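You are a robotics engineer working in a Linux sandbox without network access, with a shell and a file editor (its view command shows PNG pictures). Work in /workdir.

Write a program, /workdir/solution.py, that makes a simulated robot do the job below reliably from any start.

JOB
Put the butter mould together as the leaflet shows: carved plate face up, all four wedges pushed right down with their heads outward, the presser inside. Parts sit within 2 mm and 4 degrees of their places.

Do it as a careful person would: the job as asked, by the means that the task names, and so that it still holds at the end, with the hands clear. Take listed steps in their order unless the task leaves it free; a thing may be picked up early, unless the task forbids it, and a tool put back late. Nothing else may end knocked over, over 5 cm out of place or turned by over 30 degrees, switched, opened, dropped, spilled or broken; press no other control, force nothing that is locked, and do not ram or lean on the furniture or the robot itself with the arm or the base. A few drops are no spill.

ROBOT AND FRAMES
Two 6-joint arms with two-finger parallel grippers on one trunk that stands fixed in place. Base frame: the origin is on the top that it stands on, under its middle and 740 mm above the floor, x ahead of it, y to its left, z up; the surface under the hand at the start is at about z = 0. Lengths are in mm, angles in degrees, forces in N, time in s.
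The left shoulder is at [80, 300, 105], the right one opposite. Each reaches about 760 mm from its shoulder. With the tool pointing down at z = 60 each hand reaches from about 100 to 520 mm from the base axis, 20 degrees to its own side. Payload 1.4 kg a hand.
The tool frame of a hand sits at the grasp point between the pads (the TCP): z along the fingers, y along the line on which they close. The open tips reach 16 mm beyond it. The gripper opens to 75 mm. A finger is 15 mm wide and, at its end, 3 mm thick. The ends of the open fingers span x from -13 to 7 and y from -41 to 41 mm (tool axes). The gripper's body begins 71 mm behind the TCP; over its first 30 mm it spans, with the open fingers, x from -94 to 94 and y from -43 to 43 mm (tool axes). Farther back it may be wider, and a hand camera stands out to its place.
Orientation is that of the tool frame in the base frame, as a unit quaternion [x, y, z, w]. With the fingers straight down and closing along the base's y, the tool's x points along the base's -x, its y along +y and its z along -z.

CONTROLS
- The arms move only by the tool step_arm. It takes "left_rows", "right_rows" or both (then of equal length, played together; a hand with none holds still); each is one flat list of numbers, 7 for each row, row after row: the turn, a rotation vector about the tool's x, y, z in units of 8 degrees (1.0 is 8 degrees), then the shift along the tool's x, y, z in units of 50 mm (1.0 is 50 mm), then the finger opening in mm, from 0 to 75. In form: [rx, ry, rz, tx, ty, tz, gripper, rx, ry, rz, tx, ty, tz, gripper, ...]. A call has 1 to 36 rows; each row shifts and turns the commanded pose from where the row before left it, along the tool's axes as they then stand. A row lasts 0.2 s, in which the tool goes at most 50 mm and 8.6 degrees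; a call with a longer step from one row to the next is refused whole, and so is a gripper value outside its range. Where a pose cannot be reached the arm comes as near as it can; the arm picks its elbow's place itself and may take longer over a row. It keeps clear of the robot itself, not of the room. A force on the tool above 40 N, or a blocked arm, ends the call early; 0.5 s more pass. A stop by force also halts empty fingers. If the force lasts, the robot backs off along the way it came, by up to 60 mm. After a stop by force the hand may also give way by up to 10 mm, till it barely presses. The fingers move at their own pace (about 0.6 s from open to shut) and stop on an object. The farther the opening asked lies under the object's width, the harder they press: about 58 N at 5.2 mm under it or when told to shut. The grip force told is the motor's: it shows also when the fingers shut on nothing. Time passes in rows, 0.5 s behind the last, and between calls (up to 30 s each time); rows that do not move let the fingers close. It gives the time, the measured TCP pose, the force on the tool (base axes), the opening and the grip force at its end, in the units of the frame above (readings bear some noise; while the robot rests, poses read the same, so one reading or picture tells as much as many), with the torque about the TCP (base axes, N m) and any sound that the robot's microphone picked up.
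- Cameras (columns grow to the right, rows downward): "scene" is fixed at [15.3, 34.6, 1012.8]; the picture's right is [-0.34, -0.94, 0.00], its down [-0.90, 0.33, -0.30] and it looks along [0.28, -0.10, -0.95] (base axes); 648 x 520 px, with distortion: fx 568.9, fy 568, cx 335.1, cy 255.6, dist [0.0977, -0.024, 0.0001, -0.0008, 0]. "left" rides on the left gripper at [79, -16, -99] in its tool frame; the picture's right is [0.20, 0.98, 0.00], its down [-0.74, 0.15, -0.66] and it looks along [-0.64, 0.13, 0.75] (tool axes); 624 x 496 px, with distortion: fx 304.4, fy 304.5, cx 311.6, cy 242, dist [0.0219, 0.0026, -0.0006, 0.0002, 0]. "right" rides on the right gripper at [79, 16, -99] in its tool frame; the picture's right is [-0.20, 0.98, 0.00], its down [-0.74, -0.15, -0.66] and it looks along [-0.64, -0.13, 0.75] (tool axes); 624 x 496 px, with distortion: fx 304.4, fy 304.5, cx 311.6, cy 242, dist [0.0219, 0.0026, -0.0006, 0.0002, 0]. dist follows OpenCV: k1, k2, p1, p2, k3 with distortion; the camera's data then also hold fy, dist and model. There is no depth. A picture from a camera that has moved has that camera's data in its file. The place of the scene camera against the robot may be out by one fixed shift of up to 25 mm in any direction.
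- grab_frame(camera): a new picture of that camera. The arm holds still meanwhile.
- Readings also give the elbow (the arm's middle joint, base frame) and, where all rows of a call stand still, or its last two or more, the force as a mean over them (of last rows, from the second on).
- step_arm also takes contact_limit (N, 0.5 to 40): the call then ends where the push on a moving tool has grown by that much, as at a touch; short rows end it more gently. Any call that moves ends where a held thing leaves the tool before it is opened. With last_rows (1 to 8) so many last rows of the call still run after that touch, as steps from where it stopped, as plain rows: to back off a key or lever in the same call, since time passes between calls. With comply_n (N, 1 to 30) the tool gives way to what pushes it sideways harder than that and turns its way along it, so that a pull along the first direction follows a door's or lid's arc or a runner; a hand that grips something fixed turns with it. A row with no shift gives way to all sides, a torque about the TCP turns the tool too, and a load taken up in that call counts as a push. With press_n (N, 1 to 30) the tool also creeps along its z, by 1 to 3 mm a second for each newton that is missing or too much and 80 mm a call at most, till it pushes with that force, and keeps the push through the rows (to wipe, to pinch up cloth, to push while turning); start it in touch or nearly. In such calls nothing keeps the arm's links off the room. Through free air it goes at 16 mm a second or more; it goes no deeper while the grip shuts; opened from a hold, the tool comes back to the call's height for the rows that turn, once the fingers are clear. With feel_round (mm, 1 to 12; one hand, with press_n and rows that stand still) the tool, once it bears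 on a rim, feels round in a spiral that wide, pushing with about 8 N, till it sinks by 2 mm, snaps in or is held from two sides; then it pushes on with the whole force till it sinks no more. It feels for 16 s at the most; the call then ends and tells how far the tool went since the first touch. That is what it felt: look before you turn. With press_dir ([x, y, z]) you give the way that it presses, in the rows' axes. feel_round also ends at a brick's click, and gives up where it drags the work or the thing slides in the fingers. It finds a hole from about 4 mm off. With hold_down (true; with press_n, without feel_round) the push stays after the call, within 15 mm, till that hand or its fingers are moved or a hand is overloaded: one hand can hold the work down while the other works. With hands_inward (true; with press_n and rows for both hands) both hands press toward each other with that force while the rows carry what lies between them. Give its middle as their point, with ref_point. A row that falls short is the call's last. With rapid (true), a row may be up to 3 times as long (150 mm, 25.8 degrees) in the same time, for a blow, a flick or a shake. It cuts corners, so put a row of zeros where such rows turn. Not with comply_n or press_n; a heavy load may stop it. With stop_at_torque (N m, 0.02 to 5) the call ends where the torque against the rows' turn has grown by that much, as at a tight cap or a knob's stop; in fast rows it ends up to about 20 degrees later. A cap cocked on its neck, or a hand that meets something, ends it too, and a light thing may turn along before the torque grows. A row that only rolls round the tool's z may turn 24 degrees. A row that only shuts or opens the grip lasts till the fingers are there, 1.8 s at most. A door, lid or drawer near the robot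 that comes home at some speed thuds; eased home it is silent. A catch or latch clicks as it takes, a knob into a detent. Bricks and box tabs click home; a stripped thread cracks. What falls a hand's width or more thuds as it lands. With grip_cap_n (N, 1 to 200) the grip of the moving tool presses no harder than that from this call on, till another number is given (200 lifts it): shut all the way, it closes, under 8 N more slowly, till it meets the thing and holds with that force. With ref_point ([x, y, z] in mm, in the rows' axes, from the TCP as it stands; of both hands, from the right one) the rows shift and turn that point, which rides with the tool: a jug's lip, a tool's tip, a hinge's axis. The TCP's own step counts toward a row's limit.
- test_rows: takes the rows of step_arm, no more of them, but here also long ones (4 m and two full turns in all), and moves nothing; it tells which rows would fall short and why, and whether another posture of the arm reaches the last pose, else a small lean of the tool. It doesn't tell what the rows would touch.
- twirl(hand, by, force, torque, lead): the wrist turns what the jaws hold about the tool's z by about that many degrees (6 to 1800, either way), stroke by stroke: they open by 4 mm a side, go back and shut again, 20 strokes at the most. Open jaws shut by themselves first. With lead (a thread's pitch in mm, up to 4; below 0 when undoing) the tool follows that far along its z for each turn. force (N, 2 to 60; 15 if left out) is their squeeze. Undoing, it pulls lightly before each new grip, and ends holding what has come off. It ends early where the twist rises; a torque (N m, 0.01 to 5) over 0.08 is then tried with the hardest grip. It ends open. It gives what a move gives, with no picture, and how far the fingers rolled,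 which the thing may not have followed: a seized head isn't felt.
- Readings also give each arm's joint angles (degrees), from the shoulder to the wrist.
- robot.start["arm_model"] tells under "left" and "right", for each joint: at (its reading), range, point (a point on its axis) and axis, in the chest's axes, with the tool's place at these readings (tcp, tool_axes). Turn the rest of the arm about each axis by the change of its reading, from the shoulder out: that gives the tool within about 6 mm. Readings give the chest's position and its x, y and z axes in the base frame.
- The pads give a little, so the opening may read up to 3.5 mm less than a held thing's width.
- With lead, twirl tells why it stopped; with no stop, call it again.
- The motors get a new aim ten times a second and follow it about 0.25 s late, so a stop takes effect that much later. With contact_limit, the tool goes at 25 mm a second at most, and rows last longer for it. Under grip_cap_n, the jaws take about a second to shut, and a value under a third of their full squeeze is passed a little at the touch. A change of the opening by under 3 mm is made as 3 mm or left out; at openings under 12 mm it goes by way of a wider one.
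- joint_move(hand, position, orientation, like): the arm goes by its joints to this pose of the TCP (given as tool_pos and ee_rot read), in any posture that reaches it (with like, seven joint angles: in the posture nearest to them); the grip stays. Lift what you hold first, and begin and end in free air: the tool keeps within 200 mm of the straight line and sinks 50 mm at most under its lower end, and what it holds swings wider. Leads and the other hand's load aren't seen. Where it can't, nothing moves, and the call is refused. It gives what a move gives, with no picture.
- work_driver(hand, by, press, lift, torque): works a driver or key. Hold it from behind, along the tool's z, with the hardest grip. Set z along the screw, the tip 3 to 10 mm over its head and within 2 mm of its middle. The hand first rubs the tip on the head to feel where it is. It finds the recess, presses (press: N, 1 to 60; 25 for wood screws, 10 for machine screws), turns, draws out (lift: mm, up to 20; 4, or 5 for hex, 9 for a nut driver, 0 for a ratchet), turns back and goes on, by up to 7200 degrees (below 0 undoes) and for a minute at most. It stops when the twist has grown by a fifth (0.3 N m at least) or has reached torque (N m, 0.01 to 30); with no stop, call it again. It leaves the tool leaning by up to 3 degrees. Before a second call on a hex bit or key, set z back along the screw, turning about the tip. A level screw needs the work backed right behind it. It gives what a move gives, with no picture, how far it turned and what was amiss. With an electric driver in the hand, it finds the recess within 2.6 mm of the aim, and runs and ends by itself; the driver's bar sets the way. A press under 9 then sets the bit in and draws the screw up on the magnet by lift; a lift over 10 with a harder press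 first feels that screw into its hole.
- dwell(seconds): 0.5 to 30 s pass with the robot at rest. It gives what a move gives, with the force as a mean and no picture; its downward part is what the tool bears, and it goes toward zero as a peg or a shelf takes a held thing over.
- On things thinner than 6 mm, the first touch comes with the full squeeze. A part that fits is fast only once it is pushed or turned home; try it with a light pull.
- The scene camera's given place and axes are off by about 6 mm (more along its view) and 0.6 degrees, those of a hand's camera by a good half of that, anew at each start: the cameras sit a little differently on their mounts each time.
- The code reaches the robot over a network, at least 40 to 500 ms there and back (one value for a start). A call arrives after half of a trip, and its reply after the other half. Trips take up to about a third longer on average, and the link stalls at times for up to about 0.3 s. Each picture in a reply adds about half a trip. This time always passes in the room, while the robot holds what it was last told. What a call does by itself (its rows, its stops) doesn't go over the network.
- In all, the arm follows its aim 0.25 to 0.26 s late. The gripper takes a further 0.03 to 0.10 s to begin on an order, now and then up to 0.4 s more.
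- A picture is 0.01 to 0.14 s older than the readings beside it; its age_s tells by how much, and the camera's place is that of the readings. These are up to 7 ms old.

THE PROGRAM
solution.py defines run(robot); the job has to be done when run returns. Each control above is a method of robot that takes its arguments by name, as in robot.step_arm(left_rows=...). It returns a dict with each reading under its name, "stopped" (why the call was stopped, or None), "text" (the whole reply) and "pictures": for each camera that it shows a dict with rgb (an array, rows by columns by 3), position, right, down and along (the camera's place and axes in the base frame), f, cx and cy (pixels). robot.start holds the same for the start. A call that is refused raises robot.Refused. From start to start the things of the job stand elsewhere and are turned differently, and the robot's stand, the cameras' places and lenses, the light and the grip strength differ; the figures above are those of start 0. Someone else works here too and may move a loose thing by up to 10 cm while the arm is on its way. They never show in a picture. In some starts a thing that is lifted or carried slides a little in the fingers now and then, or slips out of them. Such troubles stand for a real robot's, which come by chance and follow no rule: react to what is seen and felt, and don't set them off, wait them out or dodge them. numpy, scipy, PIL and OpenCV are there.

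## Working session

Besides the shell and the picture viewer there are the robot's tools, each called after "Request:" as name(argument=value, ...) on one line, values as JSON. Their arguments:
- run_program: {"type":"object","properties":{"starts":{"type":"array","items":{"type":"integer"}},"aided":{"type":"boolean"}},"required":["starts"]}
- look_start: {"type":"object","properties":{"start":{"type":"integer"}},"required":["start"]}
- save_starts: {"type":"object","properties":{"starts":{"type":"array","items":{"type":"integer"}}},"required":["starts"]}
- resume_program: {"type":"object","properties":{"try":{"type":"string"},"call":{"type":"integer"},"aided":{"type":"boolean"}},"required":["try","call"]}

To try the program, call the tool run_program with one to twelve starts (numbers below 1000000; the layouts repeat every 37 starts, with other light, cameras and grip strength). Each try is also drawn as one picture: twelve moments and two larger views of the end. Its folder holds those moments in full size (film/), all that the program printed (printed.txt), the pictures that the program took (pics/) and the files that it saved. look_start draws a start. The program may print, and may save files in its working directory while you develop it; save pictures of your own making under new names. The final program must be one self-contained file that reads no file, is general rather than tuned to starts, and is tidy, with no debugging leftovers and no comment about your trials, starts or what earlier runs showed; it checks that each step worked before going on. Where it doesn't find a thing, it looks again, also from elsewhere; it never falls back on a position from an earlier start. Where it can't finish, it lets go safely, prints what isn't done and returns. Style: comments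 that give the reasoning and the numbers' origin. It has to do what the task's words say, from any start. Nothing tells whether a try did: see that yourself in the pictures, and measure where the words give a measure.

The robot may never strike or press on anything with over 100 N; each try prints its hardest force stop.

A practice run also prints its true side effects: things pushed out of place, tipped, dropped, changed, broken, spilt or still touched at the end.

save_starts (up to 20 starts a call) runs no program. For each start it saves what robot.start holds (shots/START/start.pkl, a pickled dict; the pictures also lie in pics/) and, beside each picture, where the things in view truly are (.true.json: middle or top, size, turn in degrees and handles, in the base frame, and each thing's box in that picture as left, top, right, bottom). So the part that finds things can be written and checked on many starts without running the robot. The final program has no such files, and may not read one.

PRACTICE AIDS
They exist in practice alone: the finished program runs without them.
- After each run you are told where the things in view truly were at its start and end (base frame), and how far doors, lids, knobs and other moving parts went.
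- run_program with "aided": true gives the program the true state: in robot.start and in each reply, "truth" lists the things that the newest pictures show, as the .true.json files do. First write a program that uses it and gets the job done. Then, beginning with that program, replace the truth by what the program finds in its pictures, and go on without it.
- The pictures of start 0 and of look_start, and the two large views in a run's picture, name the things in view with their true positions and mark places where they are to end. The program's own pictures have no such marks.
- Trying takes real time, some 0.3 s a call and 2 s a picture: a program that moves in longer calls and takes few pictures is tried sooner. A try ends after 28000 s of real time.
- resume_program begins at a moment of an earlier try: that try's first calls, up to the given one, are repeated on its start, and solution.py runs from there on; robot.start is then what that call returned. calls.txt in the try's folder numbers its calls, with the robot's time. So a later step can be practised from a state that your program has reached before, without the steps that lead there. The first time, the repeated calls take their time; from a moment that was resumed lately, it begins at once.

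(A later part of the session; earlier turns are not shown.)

```bash
cd /workdir && for s in 2016 2022 2007 2017; do echo == $s; grep -E "RIDE|HUNT|FORGET|LAID|SETBACK|DRAWN|^PLAN c|inspected" runs/034_start$s/debug.txt | grep -v "wedge\|presser" | cut -c1-150 | awk '/RIDE c/{p=1} p' | head -${N:-16}; done
```

```text
== 2016
RIDE c244 t1030 1 [ 3.22  0.23  2.93 -0.08 -1.91  0.09]
RIDE noticed by the first look: False
  HUNT c262 t1084 [253.97 -39.76] 4 (0s) sid 818/0.89
  inspected c262 t1084 ['pla', 'sid']
PLAN c262 t1084 side left lean 5  width 15 from [305.99 229.91   8.29] to board [  0.  -36.5  11. ] cost 1.8
  HUNT c301 t1175 [254.19 -40.22] 4 (0s) sid 892/0.87 sid 863/0.81
  inspected c301 t1175 ['pla', 'sid']
PLAN c301 t1175 side right lean 5  width 15 from [265.36 -75.73  13.52] to board [  0.  -36.5  11. ] cost 1.1
  HUNT c340 t1262 [254.07 -39.91] 4 (0s) sid 710/0.89 sid 835/0.86
  inspected c340 t1262 ['pla', 'sid', 'sid']
PLAN c340 t1262 end left lean 10  width 14 from [354.43 209.51   8.19] to board [-77.   0.  16.] cost 1.4
  HUNT c381 t1360 [255.63 -39.65] 4 (0s) sid 771/0.88 sid 706/0.83 end 434/0.88
  inspected c381 t1360 ['pla', 'sid', 'sid']
PLAN c381 t1360 end left lean 10  width 14 from [402.61 188.59   8.11] to board [77.  0. 16.] cost 1.8
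  HUNT c427 t1468 [253.47 -40.98] 4 (0s) sid 529/0.92 sid 541/0.85 end 448/0.88 end 484/0.83
  inspected c427 t1468 ['pla', 'sid', 'sid', 'end', 'end']
== 2022
RIDE c70 t150 -1 [-2.56  0.16  7.3   0.34  1.94 -0.07]
RIDE noticed by the first look: False
  HUNT c88 t198 [311.51 -25.46] 4 (0s) sid 832/0.77
  inspected c88 t198 ['pla', 'sid']
PLAN c88 t198 side left lean 5  width 15 from [345.03 253.93   7.91] to board [ 0.  36.5 11. ] cost 2.6
  HUNT c134 t302 [311.3  -26.09] 4 (0s) sid 952/0.76 sid 839/0.78
  inspected c134 t302 ['pla', 'sid', 'sid']
PLAN c134 t302 end left lean 10  width 14 from [438.03 300.42   8.26] to board [77.  0. 16.] cost 1.5
  HUNT c177 t394 [313.1 -25.8] 4 (0s) sid 804/0.77 sid 702/0.79 end 464/0.85
  inspected c177 t394 ['pla', 'sid', 'sid', 'end']
PLAN c177 t394 end left lean 15  width 14 from [484.88 324.19   8.07] to board [-77.   0.  16.] cost 1.8
  HUNT c220 t493 [311.69 -26.05] 4 (0s) sid 632/0.78 sid 580/0.86 end 456/0.84 end 457/0.83
  inspected c220 t493 ['pla', 'sid', 'sid', 'end', 'end']
  HUNT c423 t844 [311.67 -24.42] 4 (1s) sid 550/0.77 sid 495/0.82 end 465/0.86 end 440/0.85 wed 85/0.93 wed 161/0.88 wed 155/0.80 wed 128/0.94 pre 521
  inspected c423 t844 ['pla', 'sid', 'sid', 'end', 'end', 'wed', 'wed', 'wed', 'wed', 'pre']
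== 2007
RIDE c118 t286 -1 [-2.73 -1.15  2.05 -0.2   1.95 -0.25]
RIDE noticed by the first look: False
FORGET c131 t315 side [304.62 112.43  11.17]
LAID c131 t315 side board [304. 113.  48.] tilt 2
  HUNT c131 t315 [288.32 147.11] 4 (9s) sid 898/0.85 sid 870/0.88 sid 897/0.85 sid 898/0.84 sid 929/0.85 sid 928/0.67 sid 1003/0.31 sid 1011/0.42 sid 
  inspected c131 t315 ['pla', 'sid']
PLAN c131 t315 side left lean 5  width 15 from [302.84 112.71  13.43] to board [  0.  -36.5  11. ] cost 1.1
  HUNT c165 t390 [288.19 147.23] 4 (0s) sid 900/0.84 sid 899/0.86
  inspected c165 t390 ['pla', 'sid', 'sid']
PLAN c165 t390 end left lean 5  width 14 from [329.88 424.31   8.21] to board [-77.   0.  16.] cost 1.0
  HUNT c201 t463 [288.88 147.18] 4 (0s) sid 768/0.84 sid 732/0.89 end 481/0.90
  inspected c201 t463 ['pla', 'sid', 'sid', 'end']
PLAN c201 t463 end left lean 5  width 14 from [381.81 425.65   8.23] to board [77.  0. 16.] cost 1.2
  HUNT c237 t535 [287.87 146.74] 4 (0s) sid 604/0.87 sid 560/0.87 end 485/0.89 end 545/0.88
  inspected c237 t535 ['pla', 'sid', 'sid', 'end', 'end']
  HUNT c434 t880 [288.36 148.08] 4 (1s) sid 504/0.83 sid 523/0.89 end 439/0.94 end 478/0.91 wed 211/0.95 wed 114/0.94 wed 160/0.90 wed 158/0.91 pre 44
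== 2017
RIDE c78 t176 -1 [-3.2   0.09  2.43  0.13  2.12  0.1 ]
RIDE noticed by the first look: False
FORGET c94 t218 side [249.44 -25.88  11.22]
LAID c94 t218 side board [248. -27.  48.] tilt 2
  HUNT c94 t218 [264.35 -60.61] 4 (8s) sid 794/0.88 sid 798/0.88 sid 845/0.40 sid 798/0.34 sid 916/0.34 sid 995/0.30 sid 1007/0.29 sid 970/0.28 sid 10
  inspected c94 t218 ['pla']
PLAN c94 t218 side right lean 5  width 15 from [247.19 -27.34  13.04] to board [  0.  -36.5  11. ] cost 1.1
  HUNT c132 t304 [264.81 -59.96] 4 (0s) sid 934/0.83
  inspected c132 t304 ['pla', 'sid']
PLAN c132 t304 side left lean 0  width 15 from [379.89 235.8    8.12] to board [ 0.  36.5 11. ] cost 1.2
  HUNT c170 t389 [264.67 -60.7 ] 4 (0s) sid 907/0.89 sid 843/0.86
  inspected c170 t389 ['pla', 'sid', 'sid']
PLAN c170 t389 end left lean 10  width 14 from [427.36 216.43   8.23] to board [-77.   0.  16.] cost 1.6
  HUNT c215 t487 [265.44 -61.89] 4 (0s) sid 765/0.84 sid 719/0.85 end 513/0.94
  inspected c215 t487 ['pla', 'sid', 'sid', 'end']
PLAN c215 t487 end left lean 15  width 14 from [475.43 196.88   7.99] to board [77.  0. 16.] cost 2.2
```

```bash
cd /workdir; ls dev dev/src; head -c 6000 runs/034_start2016/debug.txt
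```

```text
dev:
ba.pkl
ba_parts.py
base.py
bias.py
blind.py
build.py
crop.py
debug.py
drop.py
drop2.py
dry.py
ed.py
explib.py
feas.py
feas2.py
fin.py
fingerpar.py
hunt_lib.py
later
layouts.pkl
lk.py
mont.py
mv.py
params.py
pexp.py
pickplan.py
ride.py
rubs.py
seen.py
show_ba.py
sim.py
slides.py
solution_fallback.py
src
src_ctx10a
src_ctx2
src_ctx5
src_ctx7a
src_ctx8a
state.py
tr.py
x1.py
x2.py

dev/src:
10_geometry.py
15_shapes.py
20_kinematics.py
30_vision.py
35_woodmap.py
37_space.py
40_world.py
50_hand.py
60_bench.py
70_plan.py
80_job.py
   places (3.0s) pla 1.99 (255,-290,59) pla 1.99 (255,-290,-120) pre 1.98 (255,-290,59) pre 1.98 (255,-290,-120) rac 1.98 (315,225,-22) blo 1.98 (435,-270,-112) blo 1.98 (435,-270,67) boa 1.96 (240,-35,-157)
  look 0 r call 5 (0.0s) 
   places (0.8s) pla 1.98 (260,-305,59) pla 1.98 (260,-305,-120) pre 1.91 (260,-305,59) pre 1.91 (260,-305,-120) blo 1.83 (260,-300,-127) blo 1.83 (260,-300,52) pre 1.58 (260,-300,-172) pre 1.58 (260,-300,7)
   carved 0.24
   carved 0.25
   carved 0.27
   carved 0.27
  IDENT 1 r call 5 (1.6s) pla 196/0.94 | REJ pla 195/0.93 | REJ pre 223/0.76 | REJ pre 224/0.76 | REJ wed 56/0.23 wed 55/0.20 wed 57/0.26 wed 68/0.37 blo 168/0.49 | REJ wed 63/0.33 wed 57/0.28 wed 59/0.29 wed 60/0.22 blo 165/0.64
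  look 2 l call 8 (0.0s) 
   places (0.7s) rac 1.95 (335,220,-22) rac 1.85 (330,220,157) rac 1.78 (320,225,-149) rac 1.74 (330,235,90) pre 1.64 (385,200,-112) pre 1.64 (385,200,67) boa 1.63 (365,210,165) boa 1.63 (365,210,-14)
  IDENT 3 l call 8 (2.1s) sid 264/0.88 sid 261/0.92 end 159/0.92 end 154/0.87 rac 430/0.77 | REJ sid 221/0.19 sid 241/0.23 end 154/0.40 end 180/0.48 rac 443/0.72 | REJ sid 208/0.15 sid 239/0.20 end 165/0.22 end 167/0.18 rac 271/0.13 | REJ sid 244/0.20 sid 246/0.18 end 166/0.23 end 174/0.11 rac 481/0.20
FORGET c11 t33 plate [ 260.74 -299.53    0.  ]
  look 4 r call 11 (0.1s) REJ pla 71/0.48 | REJ pla 71/0.48 | REJ pla 70/0.46
   places (0.7s) blo 1.93 (450,-280,-112) blo 1.92 (450,-285,67) pre 1.90 (450,-295,-112) pre 1.90 (450,-295,67) pre 1.71 (470,-240,67) pre 1.71 (470,-240,-112) pla 1.68 (450,-300,-112) pla 1.67 (450,-300,67)
   carved 0.08
   carved 0.08
   carved 0.10
   carved 0.09
   carved 0.09
   carved 0.09
  IDENT 5 r call 11 (1.6s) wed 60/0.87 wed 56/0.68 wed 57/0.82 wed 53/0.87 blo 159/0.76 | REJ wed 49/0.63 wed 50/0.52 wed 56/0.45 wed 60/0.35 blo 151/0.74 | REJ pre 205/0.37 | REJ pre 206/0.37 | REJ pre 204/0.37 | REJ pre 205/0.37 | REJ pla 181/0.49 | REJ pla 174/0.48
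  look 6 r call 13 (0.1s) end 13/0.92 end 73/0.88 rac 82/0.85 wed 38/0.84 wed 42/0.81 wed 5/1.00 blo 60/0.88
   places (0.6s) boa 1.97 (250,-40,-157) boa 1.97 (250,-40,22) pre 1.76 (290,-25,112) pre 1.76 (290,-25,-67) pre 1.71 (300,15,14) pre 1.71 (300,15,-165) boa 1.65 (305,-20,-157) boa 1.65 (305,-20,22)
   carved 0.00
   carved 0.00
   carved 0.08
   carved 0.08
  IDENT 7 r call 13 (1.2s) REJ boa 399/0.81 | boa 399/0.82 | REJ pre 171/0.22 | REJ pre 171/0.21 | REJ pre 150/0.23 | REJ pre 151/0.23
  look 8 r call 15 (0.1s) wed 51/0.61 wed 55/0.80 wed 51/0.84 wed 45/0.80 blo 139/0.85
   places (1.2s) pre 2.00 (260,-295,59) pre 2.00 (260,-295,-120) pla 1.98 (260,-295,59) pla 1.98 (260,-295,-120) pre 1.48 (280,-275,-172) pre 1.48 (280,-275,7) pla 1.43 (230,-350,59) pla 1.43 (230,-350,-120)
  look 9 r call 17 (0.3s) REJ boa 236/0.69 end 67/0.87 rac 22/0.73 wed 5/0.00 wed 26/0.73 wed 44/0.84 blo 102/0.74 | end 67/0.87 rac 20/0.70 wed 7/0.29 wed 26/0.73 wed 45/0.80 blo 106/0.74 | boa 236/0.69 | REJ boa 223/0.67
   places (0.7s) pla 2.00 (265,-295,59) pla 2.00 (265,-295,-120) pre 1.92 (265,-300,59) pre 1.92 (265,-300,-120) pre 1.57 (245,-300,-172) pre 1.56 (245,-300,7) pla 1.42 (295,-240,59) pla 1.42 (295,-240,-120)
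   carved 0.25
   carved 0.25
   carved 0.28
   carved 0.28
  IDENT 10 r call 17 (1.1s) REJ pla 196/0.94 | pla 196/0.95 | REJ pre 223/0.74 | REJ pre 224/0.75
  look 11 l call 20 (0.1s) sid 137/0.93 sid 132/0.88 end 63/0.84 rac 242/0.76
   places (0.8s) pre 1.40 (540,675,0) pre 1.40 (540,675,180) pre 1.39 (660,675,0) pre 1.39 (660,675,180)
FORGET c23 t71 plate [ 264.25 -296.99    0.  ]
  look 12 r call 23 (0.2s) REJ pla 129/0.54 wed 9/0.67 blo 64/0.95 | wed 8/0.50 blo 65/0.95 | REJ pla 129/0.55 | REJ pla 138/0.43
   places (1.4s) pre 1.97 (330,-500,-82) pre 1.97 (330,-500,97) pla 1.97 (330,-500,-82) pla 1.97 (330,-500,97) pre 1.56 (320,-445,-82) pre 1.56 (320,-445,97) pla 1.54 (265,-305,-127) pla 1.54 (265,-305,52)
  look 13 r call 25 (0.0s) 
   places (0.4s) pla 1.98 (330,-500,-82) pla 1.98 (330,-500,97) pre 1.97 (330,-500,-82) pre 1.97 (330,-500,97) pre 1.57 (325,-485,150) pre 1.57 (325,-485,-30) pla 1.47 (335,-555,-82) pla 1.47 (335,-555,97)
   carved 0.02
   carved 0.02
   carved 0.03
   carved 0.03
  IDENT 14 r call 25 (0.8s) REJ pla 179/0.80 | REJ pla 179/0.80 | pre 206/0.86 | REJ pre 203/0.87
FORGET c27 t84 rack [327.05 219.21   0.  ]
  look 15 r call 27 (0.4s) REJ boa 386/0.96 end 2/0.00 end 45/0.62 rac 88/0.57 blo 22/0.86 | boa 389/0.96 blo 21/0.86 | REJ end 2/0.00 end 46/0.57 rac 87/0.53 | REJ end 3/0.33 end 45/0.82 rac 87/0.45
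   places (1.7s) pla 1.31 (265,-290,59) pla 1.31 (265,-290,-120) pla 1.25 (315,-265,172) pla 1.25 (315,-265,-7) rac 1.23 (330,-305,-30) rac 1.20 (340,-310,22) rac 1.19 (325,-310,157) rac 1.19 (315,-320,90)
  look 16 l call 30 (0.0s) REJ 
   places (1.3s) pla 1.61 (390,190,-112) pla 1.61 (390,190,67) rac 1.47 (335,230,-30) rac 1.45 (345,245,157) pla 1.43 (370,235,-22) pla 1.43 (370,235,157) rac 1.40 (345,245,-82) rac 1.34 (390,240,22)
  look 17 l call 32 (0.0s) REJ 
   places (0.4s) rac 1.64 (380,220,165) pla 1.60 (425,185,-112) pla 1.60 (425,185,67) rac 1.56 (375,225,-37) rac 1.54 (405,215,14) rac 1.54 (375,225,-142) pla 1.47 (420,220,127) pla 1.47 (420,220,-52)
   carved 0.06
   carved 0.07
   carved 0.20
   carved 0.20
  look 18 l call 34 (0.6s) REJ boa 16/0.88 sid 168/0.02 sid 219/0.05 end 168/0.94 end 134/0.37 rac 284/0.71 | REJ boa 17/0.88 | REJ sid 164/0.03 sid 223/0.05 end 168/0.94 end 134/0.37 rac 285/0.72 | REJ sid 165/0.03 sid 219/0.05 end 169/0.95 end 133/0.38 rac 281/0.71
  look 19 l call 36 (0.7s) REJ boa 476/0.89 sid 203/0.02 sid 265/0.12 end 188/0.88 end 117/0.59 rac 426/0.59 | boa 478/0.90 | REJ sid 204/0.01 sid 266/0.11 end 184/0.85 end 116/0.61 rac 427/0.59 | REJ sid 208/0.02 sid 262/0.11 end 182/0.87 end 114/0.61 rac 422/0.59
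  look 20 l call 38 (0.7s) REJ sid 150/0.10 sid 263/0.10 end 191/0.90 end 197/0.19 rac 391/0.50 | REJ sid 150/0.10 sid 263/0.10 end 191/0.90 end 197/0.19 rac 391/0.50 | REJ sid 153/0.12 sid 2
```

```bash
cd /workdir; cat dev/src/80_job.py
```

```text
# ---------------------------------------------------------------------------
# Handling one part
# ---------------------------------------------------------------------------

# The doubt about a part's pose between the pads just after the grip (mm, degrees).
IN_HAND = np.array([0.8, 0.5, 0.6, 1.0, 0.8, 0.8])
# How far a seated part can lie off its place, by the play of its joint; the presser has twice as much.
PLAY = np.array([0.6, 0.6, 0.15, 0.4, 0.3, 0.4])
PRESS = 4.0  # mm beyond a touch; the soft arm then presses with about 1 N for each


def watch(bench, hand, *things):
    """Looks, and breaks off if one of these things is not where it should be."""
    verdicts = bench.look(hand)
    for thing in filter(None, things):
        if not thing.known or verdicts.get(thing) is False and thing.root is thing:
            raise Setback(f"the {thing.kind} is not where it was")
    return verdicts


def approach(bench, hand, part, grip):
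    """Brings the hand down to a pose on a part, looking on the way."""
    planned = part.pose()
    hand.opening = grip.opening
    bench.go_above(hand, planned @ grip.pose)
    # First the fingertips are still over the part, then they are round it.
    for height in (OVER, 5):
        watch(bench, hand, part)
        if norm((part.pose() - planned)[:3, 3]) > 25:
            raise Setback(f"the {part.kind} has been moved")
        hand.sink(part.pose() @ grip.pose, height, settle=height == 5)
    watch(bench, hand, part)
    hand.move(part.pose() @ grip.pose, speed=CREEP, shaking=True)


def close_on(bench, hand, part, grip):
    error = vector_of(inv(hand.pose()) @ part.pose() @ grip.reach.pose)
    hand.grip(0)
    # The pads give, so the opening reads up to 3.5 mm less than the part is wide.
    if not -4 < hand.gap - grip.width < 2.5:
        hand.grip(grip.opening)
        bench.missed.append(apply(hand.pose(), BODY.middle))
        if not part.held:
            part.forget()
        raise Setback(f"the fingers missed the {part.kind}")
    if part.taken_from is None:
        part.taken_from = part.pose()
    # The pads centre the part and square it up; only its error along them remains.
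    bench.put(part, hand, pose_of(error * [1, 0, 1, 0, 1, 0]) @ inv(grip.pose), IN_HAND)
    hand.load, hand.load_gap, part.seat, part.grip = part, hand.gap, None, grip


def grasp(bench, plan):
    approach(bench, plan.hand, plan.part, plan.grip.reach)
    close_on(bench, plan.hand, plan.part, plan.grip)


def take(bench, plan):
    hand, part, holder = plan.hand, plan.part, plan.part.parent
    grasp(bench, plan)
    start = eased = hand.pose()
    if part.kind == "wedge" and holder and not part.fallen:
        # A wedge that is drawn along one wall of its slot can jam there and lift the block.
        mouth = part.pose() @ shift(5, 0, 24)
        eased = mouth @ ry(-2) @ inv(mouth) @ start
    hand.move(eased, shift(*LIFT[part.kind] * way_off(start)) @ eased, speed=2 * CREEP, shaking=True)
    if holder:
        bench.belief.loosen(holder, flat(1.5, 0.7))
    watch(bench, hand, part)


def hand_over(bench, plan):
    """Holds the part out between the arms, takes it with the other hand, and withdraws the first."""
    taker, giver, part = plan.hand, plan.part.parent, plan.part
    bench.park(taker)
    bench.cross(giver, giver.joints(plan.pose @ inv(bench.values[part]))[0], settle=True)
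    bench.look(giver)
    taker.opening = plan.grip.opening
    try:
        taker.follow(way_to_meeting(taker, part.pose() @ plan.grip.pose), FAST / 2, settle=True)
        for back in (OVER, 5, 0):
            if bench.look(taker).get(part) is False:
                raise Setback(f"the {part.kind} is not where the other hand should hold it")
            taker.move(part.pose() @ plan.grip.pose @ shift(z=-back), settle=back > 0, shaking=back == 0)
        opening = part.grip.opening
        close_on(bench, taker, part, plan.grip)
        giver.load = None
        giver.grip(opening)
    finally:
        leaving = giver if taker.load else taker
        tool = leaving.pose()
        leaving.move(tool @ shift(z=-STAND_OFF))
        leaving.follow(way_to_meeting(leaving, tool)[::-1], FAST / 2)
    watch(bench, taker, part)


def size_up(bench, hand, holder, tool):
    """Where the load will hide the holder, looks at that from a little way off first."""
    over = bench.way_up(hand, tool)[-1]
    best, most, points = None, 2 * bench.sight(hand, over, holder), bench.moving_points(hand)
    for angle in range(0, 360, 30) if most < 700 else ():
        q, room = hand.joints(shift(*apply(rz(angle), (120, 0, 0))) @ hand.pose(q=over))
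        if room > 2 and bench.in_free_air(hand, apply(hand.pose(q=q), points)):
            most, best = max((most, best), (bench.sight(hand, q, holder), q), key=lambda option: option[0])
    if best is not None:
        bench.park(bench.other(hand))
        bench.cross(hand, best, settle=True)
        watch(bench, hand, holder)


def bring(bench, plan):
    """Takes the held part to its seat's gate."""
    hand, seat = plan.hand, plan.seat
    planned = seat.frame()
    if seat.holder:
        size_up(bench, hand, seat.holder, plan.tool(shift(*seat.hover)))
    bench.go_above(hand, plan.tool(shift(*seat.hover)))
    watch(bench, hand, plan.part, seat.holder)
    if norm((seat.frame() - planned)[:3, 3]) > 25:
        raise Setback("the board has been moved")
    hand.sink(plan.tool(shift(*seat.hover)), 0, settle=True)
    watch(bench, hand, plan.part, seat.holder)
    if seat.holder:
        steer(bench, plan, seat.gate, 1.0)


def steer(bench, plan, step, within):
    """Moves the held part to this shift from its seat, looking and correcting till it is within so many mm."""
    for _ in range(3):
        plan.hand.move(plan.tool(shift(*step)), settle=True)
        watch(bench, plan.hand, plan.part, plan.seat.holder)
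        miss = plan.miss()
        if norm(miss[:2] - step[:2]) < within and abs(miss[2] - step[2]) < 2 and abs(miss[5]) < 0.6:
            break


def rub(plan, step, reach):
    """Rubs the part to and fro on the rim that it stands on, tipped so that its leading edge can drop in."""
    centre, goals = shift(*plan.pose[:3, 3]), []
    step = shift(*step[:2], plan.miss()[2] - PRESS)
    # A wedge has millimetres of play along its mortise, so it need only go across.
    for angle in (90, 270) if plan.part.kind == "wedge" else (90, 270, 0, 180, 90):
        tipped = centre @ rz(angle) @ shift(reach) @ ry(1.5) @ rz(-angle) @ inv(centre)
        goals.append(plan.tool(step @ tipped))
    plan.hand.move(*goals, plan.tool(step), speed=CREEP, shaking=True)


def lower_in(bench, plan):
    """Lowers the part in short steps; where one gains nothing, the part stands on a rim."""
    hand, seat = plan.hand, plan.seat
    # Friction on the rim bends the soft wrist by up to 10 mm before the part slides at all.
    reaches = [4, 7, 10, 13]
    # Heights are known to about 2 mm, and matter less once the rim is far behind.
    down = seat.last + 2 + seat.rim / 10
    while (height := plan.miss()[2]) > down:
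        goal = max(height - (7 if height > seat.rim - 5 else 15), seat.last or -PRESS)
        step = seat.gate * np.clip(goal / seat.gate[2], 0, 1)
        hand.move(plan.tool(shift(*step[:2], height - 1)), plan.tool(shift(*step[:2], goal)), speed=CREEP, shaking=True)
        if plan.miss()[2] > max(height - 2, down):
            if not reaches:
                raise Setback(f"the {plan.part.kind} does not go in")
            rub(plan, step, reaches.pop(0))
            bench.belief.loosen(seat.holder, flat(1.0, 0.3))
            watch(bench, hand, plan.part, seat.holder)
        if norm(plan.miss()[:2] - step[:2]) > 6:
            raise Setback(f"the {plan.part.kind} has gone down beside its seat")
    if plan.part.kind == "presser":
        # It has 2 mm of play each way, and only now shows in one picture with the walls round it.
        steer(bench, plan, np.array([0, 0, max(height, 1) + 4]), 0.6)
    if not seat.last:
        hand.move(plan.tool(shift(z=min(height, 3) - PRESS)), speed=CREEP, shaking=True)


def slide_on(bench, plan):
    """Slides an end over both tenons, and then up to the sides' shoulders."""
    hand, out, centre = plan.hand, np.sign(plan.pose[0, 3]), shift(*plan.pose[:3, 3])

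    def push(*steps, pitch=0.0):
        hand.move(*(plan.tool(shift(*step) @ centre @ ry(-pitch) @ inv(centre)) for step in steps),
                  speed=CREEP, shaking=True)
        # The board is loose, and the sides rock in their grooves at a touch.
        bench.belief.loosen(bench.board, flat(2.0, 0.7))
        for side in bench.all("side"):
            bench.belief.loosen(side, np.array([0.3, 0.1, 0.2, 2.5, 0.3, 0.1]))
        watch(bench, hand, plan.part, bench.board)
        return plan.miss()

    # The mortises fit from the board's height to 1.2 mm over it, and a touch tells that height best.
    miss = push((plan.miss()[0], 0, -PRESS))
    level, lag, pitch = miss[2] + 0.6, np.zeros(3), 0.0
    hand.move(plan.tool(shift(miss[0], 0, level)), settle=True)
    # The tenons' tips meet the end at 40 mm, and at 24 they are through.
    for x in (24, 24, -3, -3, -3, -3):
        if x == 24 and out * miss[0] < 33:
            continue
        goal = np.array([out * x, 0, level])
        miss = push(np.array([miss[0] - out, 0, level]) - lag, goal - lag, pitch=pitch)
        if out * miss[0] < 0.8:
            return
        if out * miss[0] > 36 and lag.any():
            raise Setback("the end does not find the tenons")
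        # Friction holds the end back and bends the wrist; the next push makes up for both.
        lag += np.clip(0.6 * (miss[:3] - goal), (-5, -1.5, 0), (5, 1.5, 0))
        pitch = np.clip(pitch + 0.8 * miss[4], -4, 4)


def set_down(bench, plan):
    plan.hand.move(plan.tool(shift(*plan.seat.gate)), settle=True)
    # The arm's errors leave the top's height in doubt by a few millimetres.
    plan.hand.move(plan.tool(shift(z=-PRESS - 2)), speed=CREEP, shaking=True)


def release(bench, plan):
    """Lets go, lifts the hand, and tells whether the part is seen in its place."""
    hand, part, seat = plan.hand, plan.part, plan.seat
    hand.relax()
    hand.load = None
    # A wedge drops its last 15 mm, or may stick on the way.
    doubt = np.array([1.5, 1.5, 2 + seat.last / 3, 1.5, 1.5, 1.5]) if seat.holder else flat(5, 3)
    bench.put(part, seat.holder, plan.pose, doubt)
    hand.grip(min(75, part.grip.width + 14))
    hand.follow(bench.way_up(hand, hand.pose()), SLOW)
    hand.grip(75)
    if bench.look(hand, [part]).get(part) is False and part.known:
        part.forget()
    if not part.known:
        raise Setback(f"the {part.kind} is not where it was put")
    if seat.holder and not plan.done():
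        return
    if seat.holder and not seat.last:
        bench.put(part, seat.holder, plan.pose, PLAY * (2 if part.kind == "presser" else 1))
    part.seat = seat


def push_home(bench, wedge, force):
    """Pushes a wedge down with the shut fingertips, and tells whether it is then seen to be right down."""
    costs = np.maximum(access(bench, wedge, [wedge.pose()], [wedge], PUSHES),
                       strain(bench, wedge, [wedge.pose() @ shift(z=-force)], PUSHES))
    h, g = np.unravel_index((costs + [push.cost for push in PUSHES]).argmin(), costs.shape)
    if not np.isfinite(costs[h, g]):
        raise Setback("no hand can push the wedge")
    hand, plan = bench.hands[h], Plan(0, bench.hands[h], wedge, PUSHES[g], wedge.seat, wedge.seat.poses[0])
    approach(bench, hand, wedge, plan.grip)
    hand.move(bench.board.pose() @ plan.pose @ shift(z=-force) @ plan.grip.pose, speed=CREEP)
    hand.move(shift(z=25) @ hand.pose())
    bench.belief.loosen(wedge, np.array([1, 0.5, 1 + abs(plan.miss()[2]), 1, 1, 1]))
    bench.belief.loosen(bench.board, flat(1.0, 0.3))
    hand.follow(bench.way_up(hand, hand.pose()), 2 * SLOW)
    hand.grip(75)
    verdicts = bench.look(hand, [wedge])
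    return wedge.known and verdicts.get(wedge) is not False and plan.miss()[2] < 1.5


def carry(bench, plan):
    if isinstance(plan, Handover):
        hand_over(bench, plan)
    elif not plan.seat:
        take(bench, plan)
    else:
        if plan.part.parent is bench.board and plan.begun():
            grasp(bench, plan)
        else:
            if not plan.part.held:
                take(bench, plan)
            bring(bench, plan)
        (set_down if not plan.seat.holder else slide_on if plan.part.kind == "end" else lower_in)(bench, plan)
        release(bench, plan)


def draw_out(plan):
    plan.hand.move(*(plan.tool(shift(*step)) for step in (plan.seat.gate, plan.seat.hover)),
                   speed=2 * CREEP, shaking=True)


def recover(bench, plan):
    """After a setback: draws a held part out of its seat, and lifts the hands."""
    seat = getattr(plan, "seat", None)
    for hand in bench.hands:
        for _ in range(4):
            try:
                if hand.load:
                    hand.grip(0)   # shows whether the fingers still hold anything
                if seat and seat.holder and seat.holder.known and plan.part is hand.load \
                        and norm(plan.miss()[:3]) < norm(seat.gate):
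                    draw_out(plan)
                hand.follow(bench.way_up(hand, hand.pose()), 2 * SLOW)
                break
            except Setback:
                continue


# ---------------------------------------------------------------------------
# The job
# ---------------------------------------------------------------------------

MOST_MOVES = 70                 # the job takes 14 when all goes well
MOST_REPEATS = 5
PUSH_FORCES = (10, 10, 18, 26)  # N; a wedge that is not down is pushed again, and harder


class Job:
    """The leaflet's steps. What to do next follows from what is seen, so any mishap is simply made good."""

    def __init__(self, robot):
        self.bench = Bench(robot)
        self.steps = mould_seats(self.bench.board)
        self.pushes = dict.fromkeys(self.bench.all("wedge"), 0)
        self.firm = set()   # the wedges that are right down
        self.plan, self.surveyed = None, False

    def carry_out(self, plan):
        self.plan = plan
        carry(self.bench, plan)

    def empty_hands(self, keep=()):
        for hand in self.bench.hands:
            if hand.load and hand.load not in keep:
                self.carry_out(putting_down(self.bench, hand.load))

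    def undone(self):
        """The seats of each step that is not complete."""
        self.firm, block = {wedge for wedge in self.firm if wedge.seat}, self.bench.block
        if block.taken_from is not None and self.steps[-1][0].kind != "block":
            self.steps.append([table_seat(block, block.taken_from)])
        return [seats for seats in self.steps if any(
            part.seat not in seats or part.kind == "wedge" and part not in self.firm
            for part in self.bench.all(seats[0].kind))]

    def inspect(self):
        """Looks at the mould from all sides; a part that is not where it should be loses its seat."""
        bench, presser = self.bench, self.bench.all("presser")[0]
        for _ in range(3):
            bench.search([bench.board])
            bench.hunt(bench.board.pose()[:2, 3])
            # In a corner the presser is 2.4 mm off the middle; 2 are allowed, and four pictures err by up to 0.7.
            if not presser.seat or norm(bench.values[presser][:2, 3]) < 1.3:
                break
            self.carry_out(next_plan(bench, [presser], [presser.seat]))

    def unlock_sides(self):
        """Takes an end off again, since a side has to be moved; tells whether there was one."""
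        bench = self.bench
        if any(wedge.seat for wedge in bench.all("wedge")):
            raise Setback("a side is out of place, but wedged in")
        plan = part_way_in(bench, bench.all("end"), self.steps[2])
        if plan:
            self.empty_hands()
            self.plan = plan
            grasp(bench, plan)
            draw_out(plan)
            bench.belief.loosen(bench.board, flat(2.0, 0.7))
            self.inspect()
        return plan is not None

    def advance(self, seats):
        """Makes one move of a step."""
        bench, kind, self.plan = self.bench, seats[0].kind, None
        parts = bench.all(kind)
        self.empty_hands([part.root for part in parts])
        bench.search([bench.board, *parts])
        for part, seat in itertools.product(parts, seats):
            if seat.holder and not part.seat and not part.held \
                    and any(Plan(0, None, part, None, seat, pose).done() for pose in seat.poses):
                part.seat = seat
                return
        if waiting := [part for part in parts if part.seat not in seats]:
            if kind == "side" and self.unlock_sides():
                return
            free = [seat for seat in seats if all(seat is not part.seat for part in parts)]
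            self.carry_out(next_plan(bench, waiting, free))
            # A fallen part may have leant on what was taken.
            for part in waiting:
                if part.known and part.fallen and not part.held:
                    part.forget()
            # A side may ride on the end of its groove, or be pushed there by an end; that hardly shows from above.
            if kind in ("side", "end") and self.plan.part.parent is bench.board:
                self.inspect()
            return
        wedge = next(part for part in parts if part not in self.firm)
        if self.pushes[wedge] == len(PUSH_FORCES):
            raise Setback("a wedge does not go right down")
        self.pushes[wedge] += 1
        if push_home(bench, wedge, PUSH_FORCES[self.pushes[wedge] - 1]):
            self.firm.add(wedge)

    def work(self):
        """Goes on till the mould is together; returns the reason if it has to give up."""
        trouble, troubles, remedies = "a part does not stay in its place", [], []
        for _ in range(MOST_MOVES):
            try:
                if not self.surveyed:
                    self.bench.search(self.bench.things)
                    self.surveyed = True
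                while remedies:
                    remedies.pop(0)()
                if not self.undone():
                    self.inspect()
                if not self.undone():
                    return None
                self.advance(self.undone()[0])
            except (Setback, np.linalg.LinAlgError) as reason:
                recover(self.bench, self.plan)
                trouble = str(reason)
                troubles.append((trouble, sum(thing.seat is not None for thing in self.bench.things)))
                if (repeats := troubles.count(troubles[-1])) > MOST_REPEATS:
                    break
                # The same trouble at the same stage may mean that an earlier part is out of place, or the grip bad.
                remedies = [self.inspect, self.empty_hands][:repeats - 1]
        return trouble

    def withdraw(self):
        """Puts down whatever is still held, and parks both arms."""
        for hand in self.bench.hands:
            for _ in range(3):
                try:
                    if hand.load:
                        self.carry_out(putting_down(self.bench, hand.load))
                    self.bench.park(hand)
                    break
                except Setback:
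                    recover(self.bench, None)


def run(robot):
    job = Job(robot)
    trouble = job.work()
    job.withdraw()
    if trouble:
        print(f"Not done, because {trouble}. Not in place:", ", ".join(seats[0].kind for seats in job.undone()))
```

```bash
cd /workdir; grep -v "^   places\|^   carved\|^  look\|^  IDENT" runs/034_start2016/debug.txt | cut -c1-220 | head -150
```

```text
FORGET c11 t33 plate [ 260.74 -299.53    0.  ]
FORGET c23 t71 plate [ 264.25 -296.99    0.  ]
FORGET c27 t84 rack [327.05 219.21   0.  ]
FORGET c40 t123 side [442.85 168.63   8.06]
FORGET c40 t123 side [394.54 188.98   8.  ]
FORGET c40 t123 end [346.73 209.29   8.22]
FORGET c40 t123 end [298.85 229.54   7.92]
LAID c40 t123 end rack [351. 208.  46.] tilt 1
LAID c40 t123 side rack [303. 231.  41.] tilt 1
  HUNT c40 t123 [372.33 199.41] 4 (72s) sid 737/0.08 sid 1020/0.28 end 603/0.89 end 644/0.28 pla 481/0.38 pla 487/0.39 pla 532/0.29 pla 390/0.28 pla 532/0.27 pla 460/0.38 pla 502/0.29 pla 483/0.30 pla 421/0.26 pla 498/0.
FORGET c45 t170 rack [371.09 199.39   0.  ]
  HUNT c54 t199 [ 780. -355.] 4 (16s) sid 590/0.28 sid 650/0.20 sid 631/0.23 sid 646/0.21 sid 650/0.23 sid 666/0.23 sid 764/0.11 sid 651/0.21 sid 669/0.25 sid 631/0.21 sid 781/0.15 sid 622/0.19 end 276/0.38 end 323/0.33 
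  HUNT c68 t268 [ 770. -625.] 4 (17s) sid 710/0.08 sid 723/0.06 sid 665/0.07 sid 659/0.03 sid 539/0.09 sid 586/0.27 sid 535/0.07 sid 450/0.40 sid 662/0.10 sid 602/0.25 sid 682/0.06 sid 653/0.28 end 617/0.08 end 234/0.40 
  HUNT c83 t341 [275. 295.] 4 (22s) sid 1039/0.23 sid 885/0.30 sid 1002/0.21 sid 1104/0.26 sid 831/0.31 sid 820/0.24 sid 925/0.25 sid 997/0.17 sid 1133/0.15 sid 952/0.22 sid 1008/0.24 sid 1052/0.20 end 832/0.25 end 742/0
  HUNT c91 t386 [405. 195.] 4 (18s) sid 857/0.18 sid 657/0.38 sid 957/0.22 sid 1055/0.13 sid 676/0.16 sid 920/0.20 sid 913/0.21 sid 937/0.17 sid 862/0.15 sid 966/0.14 sid 678/0.39 sid 880/0.23 end 818/0.47 end 818/0.28 e
  HUNT c104 t447 [ 780. -620.] 4 (18s) sid 335/0.24 sid 441/0.45 sid 328/0.36 sid 290/0.00 sid 382/0.00 sid 402/0.23 sid 381/0.40 sid 349/0.21 sid 432/0.42 sid 352/0.25 sid 388/0.34 sid 548/0.20 end 207/0.33 end 246/0.25
  HUNT c112 t491 [ 780. -530.] 4 (18s) sid 645/0.18 sid 664/0.13 sid 661/0.22 sid 771/0.20 sid 755/0.24 sid 706/0.16 sid 705/0.14 sid 597/0.23 sid 679/0.14 sid 742/0.20 sid 672/0.18 sid 694/0.18 end 363/0.26 end 365/0.25
  HUNT c124 t554 [785. 535.] 4 (18s) sid 625/0.16 sid 593/0.20 sid 554/0.16 sid 602/0.17 sid 749/0.14 sid 679/0.16 sid 796/0.20 sid 582/0.14 sid 611/0.10 sid 778/0.13 sid 558/0.11 sid 668/0.18 end 261/0.30 end 494/0.17 e
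  HUNT c132 t595 [690. 625.] 4 (20s) sid 524/0.25 sid 458/0.21 sid 459/0.43 sid 770/0.16 sid 538/0.33 sid 405/0.40 sid 529/0.24 sid 649/0.33 sid 856/0.03 sid 567/0.26 sid 388/0.30 sid 570/0.33 end 341/0.21 end 353/0.17 e
  HUNT c141 t646 [442.85 168.63] 4 (18s) sid 895/0.17 sid 925/0.21 sid 797/0.27 sid 716/0.16 sid 716/0.25 sid 760/0.23 sid 818/0.21 sid 766/0.23 sid 755/0.23 sid 1031/0.25 sid 784/0.18 sid 779/0.30 end 794/0.21 end 775/0
  HUNT c149 t689 [442.85 288.63] 4 (16s) sid 562/0.25 sid 748/0.16 sid 819/0.15 sid 813/0.14 sid 801/0.18 sid 787/0.12 sid 875/0.17 sid 729/0.23 sid 833/0.16 sid 831/0.15 sid 579/0.21 sid 795/0.13 end 519/0.33 end 637/0.
  HUNT c160 t748 [442.85  48.63] 4 (14s) sid 909/0.11 sid 972/0.11 sid 856/0.08 sid 863/0.12 sid 690/0.15 sid 764/0.03 sid 1005/0.11 sid 948/0.11 sid 837/0.13 sid 941/0.11 sid 997/0.11 sid 943/0.12 end 752/0.20 end 751/0
LAID c170 t792 end None [401. 192.  47.] tilt 1
  HUNT c170 t792 [342.85 168.63] 4 (29s) sid 1101/0.21 sid 1016/0.64 sid 1027/0.64 sid 1054/0.40 sid 962/0.24 sid 942/0.19 sid 1001/0.29 sid 1026/0.62 sid 998/0.17 sid 788/0.23 sid 943/0.27 sid 943/0.22 end 708/0.70 end 
  HUNT c181 t860 [542.85 168.63] 4 (11s) sid 872/0.25 sid 857/0.24 sid 823/0.22 sid 726/0.21 sid 879/0.26 sid 747/0.25 sid 830/0.20 sid 676/0.15 sid 804/0.20 sid 700/0.24 sid 881/0.21 sid 694/0.23
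FORGET c185 t882 end [399.12 192.32   8.48]
FORGET c193 t908 side [258.8  249.86   6.4 ]
FORGET c193 t908 end [308.51 228.8    8.24]
LAID c193 t908 side rack [304. 230.  44.] tilt 1
LAID c193 t908 side rack [256. 252.  43.] tilt 0
LAID c193 t908 end rack [401. 189.  47.] tilt 0
LAID c193 t908 end rack [352. 210.  47.] tilt 0
  HUNT c193 t908 [328.43 219.36] 4 (64s) sid 736/0.80 end 628/0.40 sid 705/0.40 sid 742/0.79 sid 997/0.80 sid 998/0.52 sid 1024/0.40 sid 894/0.34 sid 967/0.31 sid 890/0.33 sid 1062/0.33 sid 1028/0.33 sid 981/0.35 sid 103
PLAN c193 t908 plate right lean 5  width 56 from [ 265.63 -295.84    0.  ] to board [ 0.  0. 16.] cost 0.8
  grasped gap 55.1 err [-0.11  0.    1.1   0.    0.15  0.  ]
  lifted c204 t958 err [-0.14 -0.14  1.1  -0.24  0.28 -0.12]
  sized up c206 t963 176
    steer [-0.04 -0.71 12.46  0.01  0.23 -0.02]
  brought c212 t974 [-0.04 -0.71  0.46  0.01  0.23 -0.02] inhand [-0.12 -0.25  1.2  -0.29  0.29 -0.04]
    lower_in [-0.04 -0.71 12.46  0.01  0.23 -0.02]
    lower_in [-0.07  0.82  7.6   0.08 -0.17 -0.01]
    lower_in [ 0.24  0.27  2.4   0.09 -0.17 -0.12]
  down c215 t978 [ 0.52  0.64  1.18  0.18 -0.31 -0.11] [ 1.1  0.  -1. ]
    done [ 0.26 -0.16 -0.27 -0.25 -0.06 -0.2 ]
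PLAN c220 t983 side left lean 0  width 15 from [256.48 252.9    8.06] to board [ 0.  36.5 11. ] cost 1.3
  grasped gap 14.5 err [ 0.93  0.    1.28  0.   -0.04  0.  ]
  lifted c231 t1002 err [ 1.17 -1.01  9.    0.46  3.71 -0.45]
  sized up c231 t1002 462
    steer [ 0.63 -1.08  8.7  -0.1  -0.05 -0.04]
    steer [ 0.76 -0.79  8.05 -0.15 -0.07  0.15]
    steer [ 1.24 -0.89  9.51 -0.06 -0.01  0.07]
  brought c242 t1026 [ 1.24 -0.89  0.51 -0.06 -0.01  0.07] inhand [ 1.27 -1.04  8.18  0.72  3.26 -0.55]
    lower_in [ 3.22  0.23  2.93 -0.08 -1.91  0.09]
RIDE c244 t1030 1 [ 3.22  0.23  2.93 -0.08 -1.91  0.09]
    done [-0.52 -0.74 -0.97 -0.37  0.64 -0.02]
RIDE noticed by the first look: False
  HUNT c262 t1084 [253.97 -39.76] 4 (0s) sid 818/0.89
  inspected c262 t1084 ['pla', 'sid']
PLAN c262 t1084 side left lean 5  width 15 from [305.99 229.91   8.29] to board [  0.  -36.5  11. ] cost 1.8
  grasped gap 14.5 err [-0.26  0.    0.62  0.   -0.09 -0.  ]
  lifted c272 t1099 err [-0.64 -0.93  0.7   0.44 -0.33 -0.53]
  sized up c272 t1099 546
    steer [ 0.35 -1.16  7.75 -0.22  0.15  0.03]
    steer [-0.79 -0.49  9.54 -0.06 -0.67  0.21]
  brought c280 t1115 [-0.79 -0.49  0.54 -0.06 -0.67  0.21] inhand [-2.02 -1.14  7.07  0.57  2.51  0.09]
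    lower_in [-0.79 -0.49  9.54 -0.06 -0.67  0.21]
    lower_in [ 0.09  0.03  6.17 -0.02 -0.04  0.02]
    lower_in [-0.04 -0.61  2.06 -0.14 -0.02 -0.1 ]
  down c283 t1119 [-0.07 -0.7   1.46 -0.14 -0.02 -0.1 ] [-0.6 -1.4  1.2]
    done [-2.23 -0.56  2.11 -0.52  3.19  0.09]
  HUNT c301 t1175 [254.19 -40.22] 4 (0s) sid 892/0.87 sid 863/0.81
  inspected c301 t1175 ['pla', 'sid']
PLAN c301 t1175 side right lean 5  width 15 from [265.36 -75.73  13.52] to board [  0.  -36.5  11. ] cost 1.1
  grasped gap 14.5 err [-0.17  0.    1.66  0.    0.07  0.  ]
  lifted c312 t1197 err [ 0.19 -0.01  1.65 -0.58 -0.12 -0.26]
  sized up c314 t1202 345
    steer [-0.24 -0.48  9.29 -0.06 -0.13 -0.15]
  brought c320 t1214 [-0.24 -0.48  0.29 -0.06 -0.13 -0.15] inhand [ 0.21 -0.08  1.46 -0.29 -0.16 -0.25]
    lower_in [-0.24 -0.48  9.29 -0.06 -0.13 -0.15]
    lower_in [-0.06  0.44  4.6   0.16 -0.14  0.05]
    lower_in [-0.32  0.65  0.    0.15 -0.14  0.16]
  down c323 t1218 [ 0.06  0.52 -0.3   0.16 -0.14  0.16] [-0.2 -1.  -0.2]
    done [ 0.04 -1.04 -0.39 -1.09 -0.33  0.15]
  HUNT c340 t1262 [254.07 -39.91] 4 (0s) sid 710/0.89 sid 835/0.86
  inspected c340 t1262 ['pla', 'sid', 'sid']
PLAN c340 t1262 end left lean 10  width 14 from [354.43 209.51   8.19] to board [-77.   0.  16.] cost 1.4
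  grasped gap 13.3 err [ 0.8   0.   -0.33  0.   -0.14  0.  ]
  lifted c350 t1278 err [-0.35 -1.77  1.22 -0.33 -0.02 -0.04]
  sized up c350 t1278 601
    steer [-44.67  -0.18   2.14   0.12  -0.07  -0.07]
  brought c356 t1294 [ 0.33 -0.18  0.14  0.12 -0.07 -0.07] inhand [-0.33 -2.05  0.55 -0.29 -0.08  0.1 ]
    slide_on [-44.67  -0.18   2.14   0.12  -0.07  -0.07]
    push [-44.5   -0.84   0.7   -0.25  -0.08   0.06]
    push [-26.78   0.81   0.81   0.23   0.35   0.2 ]
    push [-0.13  0.49  0.99  0.35  0.48 -0.11]
  down c363 t1306 [-0.13  0.49  0.99  0.35  0.48 -0.11] [-1.8 -1.3 -1.8]
    done [ 1.63  1.35  1.38  1.7  -1.42  0.07]
  HUNT c381 t1360 [255.63 -39.65] 4 (0s) sid 771/0.88 sid 706/0.83 end 434/0.88
  inspected c381 t1360 ['pla', 'sid', 'sid']
PLAN c381 t1360 end left lean 10  width 14 from [402.61 188.59   8.11] to board [77.  0. 16.] cost 1.8
  grasped gap 13.3 err [ 0.75  0.   -0.68  0.    0.06  0.  ]
  lifted c392 t1381 err [ 0.76 -1.66 -0.45 -0.18  0.24  0.28]
  sized up c394 t1388 269
    steer [46.06 -1.31  2.1  -0.01 -0.08  0.2 ]
    steer [45.24  0.57  3.12  0.11  0.04  0.09]
  brought c402 t1403 [0.24 0.57 1.12 0.11 0.04 0.09] inhand [ 0.7  -1.92 -0.64 -0.15  0.35  0.37]
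    slide_on [45.24  0.57  3.12  0.11  0.04  0.09]
    push [46.19 -1.08  1.38 -0.39 -0.38  0.31]
    push [28.8   0.3   0.52  0.15 -0.5   0.17]
    push [ 0.04  0.06  0.92  0.02 -0.14 -0.03]
  down c409 t1414 [ 0.04  0.06  0.92  0.02 -0.14 -0.03] [-0.5  2.5 -2.2]
    done [ 0.56  0.35  0.54  0.15 -0.12 -0.22]
  HUNT c427 t1468 [253.47 -40.98] 4 (0s) sid 529/0.92 sid 541/0.85 end 448/0.88 end 484/0.83
  inspected c427 t1468 ['pla', 'sid', 'sid', 'end', 'end']
PLAN c427 t1468 wedge right lean 10  width 7 from [ 459.58 -254.94    5.81] to board [-85.  -36.5  20.4] cost 1.8
  grasped gap 6.1 err [-0.32  0.    1.92  0.   -0.09  0.  ]
  lifted c438 t1493 err [-0.8  -0.21  1.71  0.26 -0.08 -0.31]
  sized up c438 t1493 699
    steer [-1.46  0.59 42.43 -0.   -0.    0.16]
  brought c444 t1506 [-0.46  0.59  0.43 -0.   -0.    0.16] inhand [-1.19 -0.25  1.63  0.26 -0.61 -0.51]
    lower_in [-1.46  0.59 42.43 -0.   -0.    0.16]
    lower_in [-0.38  1.19 37.38  0.19 -0.08  0.05]
    lower_in [-0.4   1.42 36.9   0.39 -0.24  0.07]
rub wedge 4 z 36.9
  circled [-0.54  2.06 36.91  0.72 -0.32  0.1 ] [-0.8 -2.3  0.8]
    lower_in [-0.21  1.7  37.53  0.92 -0.32  0.01]
    lower_in [-0.3   1.79 37.26  0.63 -0.22  0.25]
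rub wedge 7 z 37.3
  circled [-0.65 -0.57 32.74 -0.02 -0.07 -0.15] [-0.7  0.   0.1]
    lower_in [-0.94 -0.54 32.73 -0.1   0.04 -0.17]
    lower_in [-0.48 -0.32 18.61 -0.03  0.02  0.01]
  down c452 t1520 [-0.48 -0.32 18.61 -0.03  0.02  0.01] [ 0.  -0.7  0.1]
    done [ 0.05 -0.74  0.35 -0.48  0.28  0.31]
PLAN c457 t1525 wedge right lean 15  width 7 from [ 429.92 -325.26    5.85] to board [85.  36.5 20.4] cost 3.2
  grasped gap 6.1 err [1.1  0.   3.12 0.   0.04 0.  ]
  lifted c467 t1542 err [ 0.69 -0.25  2.99  0.26  0.01  0.18]
  sized up c469 t1550 246
    steer [ 1.6   0.45 42.83  0.09 -0.1  -0.12]
  brought c475 t1561 [ 0.6   0.45  0.83  0.09 -0.1  -0.12] inhand [ 0.39 -0.35  3.12  0.03 -0.07 -0.03]
    lower_in [ 1.6   0.45 42.83  0.09 -0.1  -0.12]
    lower_in [ 1.47  0.5  34.29 -0.03  0.18  0.  ]
    lower_in [ 0.79  0.57 27.76 -0.16  0.1  -0.01]
    lower_in [ 1.37 -0.26 14.8  -0.2  -0.13 -0.13]
  down c478 t1566 [ 1.37 -0.26 14.8  -0.2  -0.13 -0.13] [2.1 1.6 0.6]
    done [-0.04 -0.37 -0.98 -0.26 -0.24 -0.78]
PLAN c483 t1570 wedge right lean 10  width 7 from [ 444.47 -289.96    5.77] to board [ 85.  -36.5  20.4] cost 4.8
  grasped gap 6.1 err [ 1.04  0.   -0.52  0.    0.19  0.  ]
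  lifted c493 t1588 err [ 0.61 -0.07 -0.53 -0.15 -0.46  0.24]
  sized up c495 t1596 259
    steer [ 0.54 -0.48 42.06 -0.01  0.12  0.12]
```

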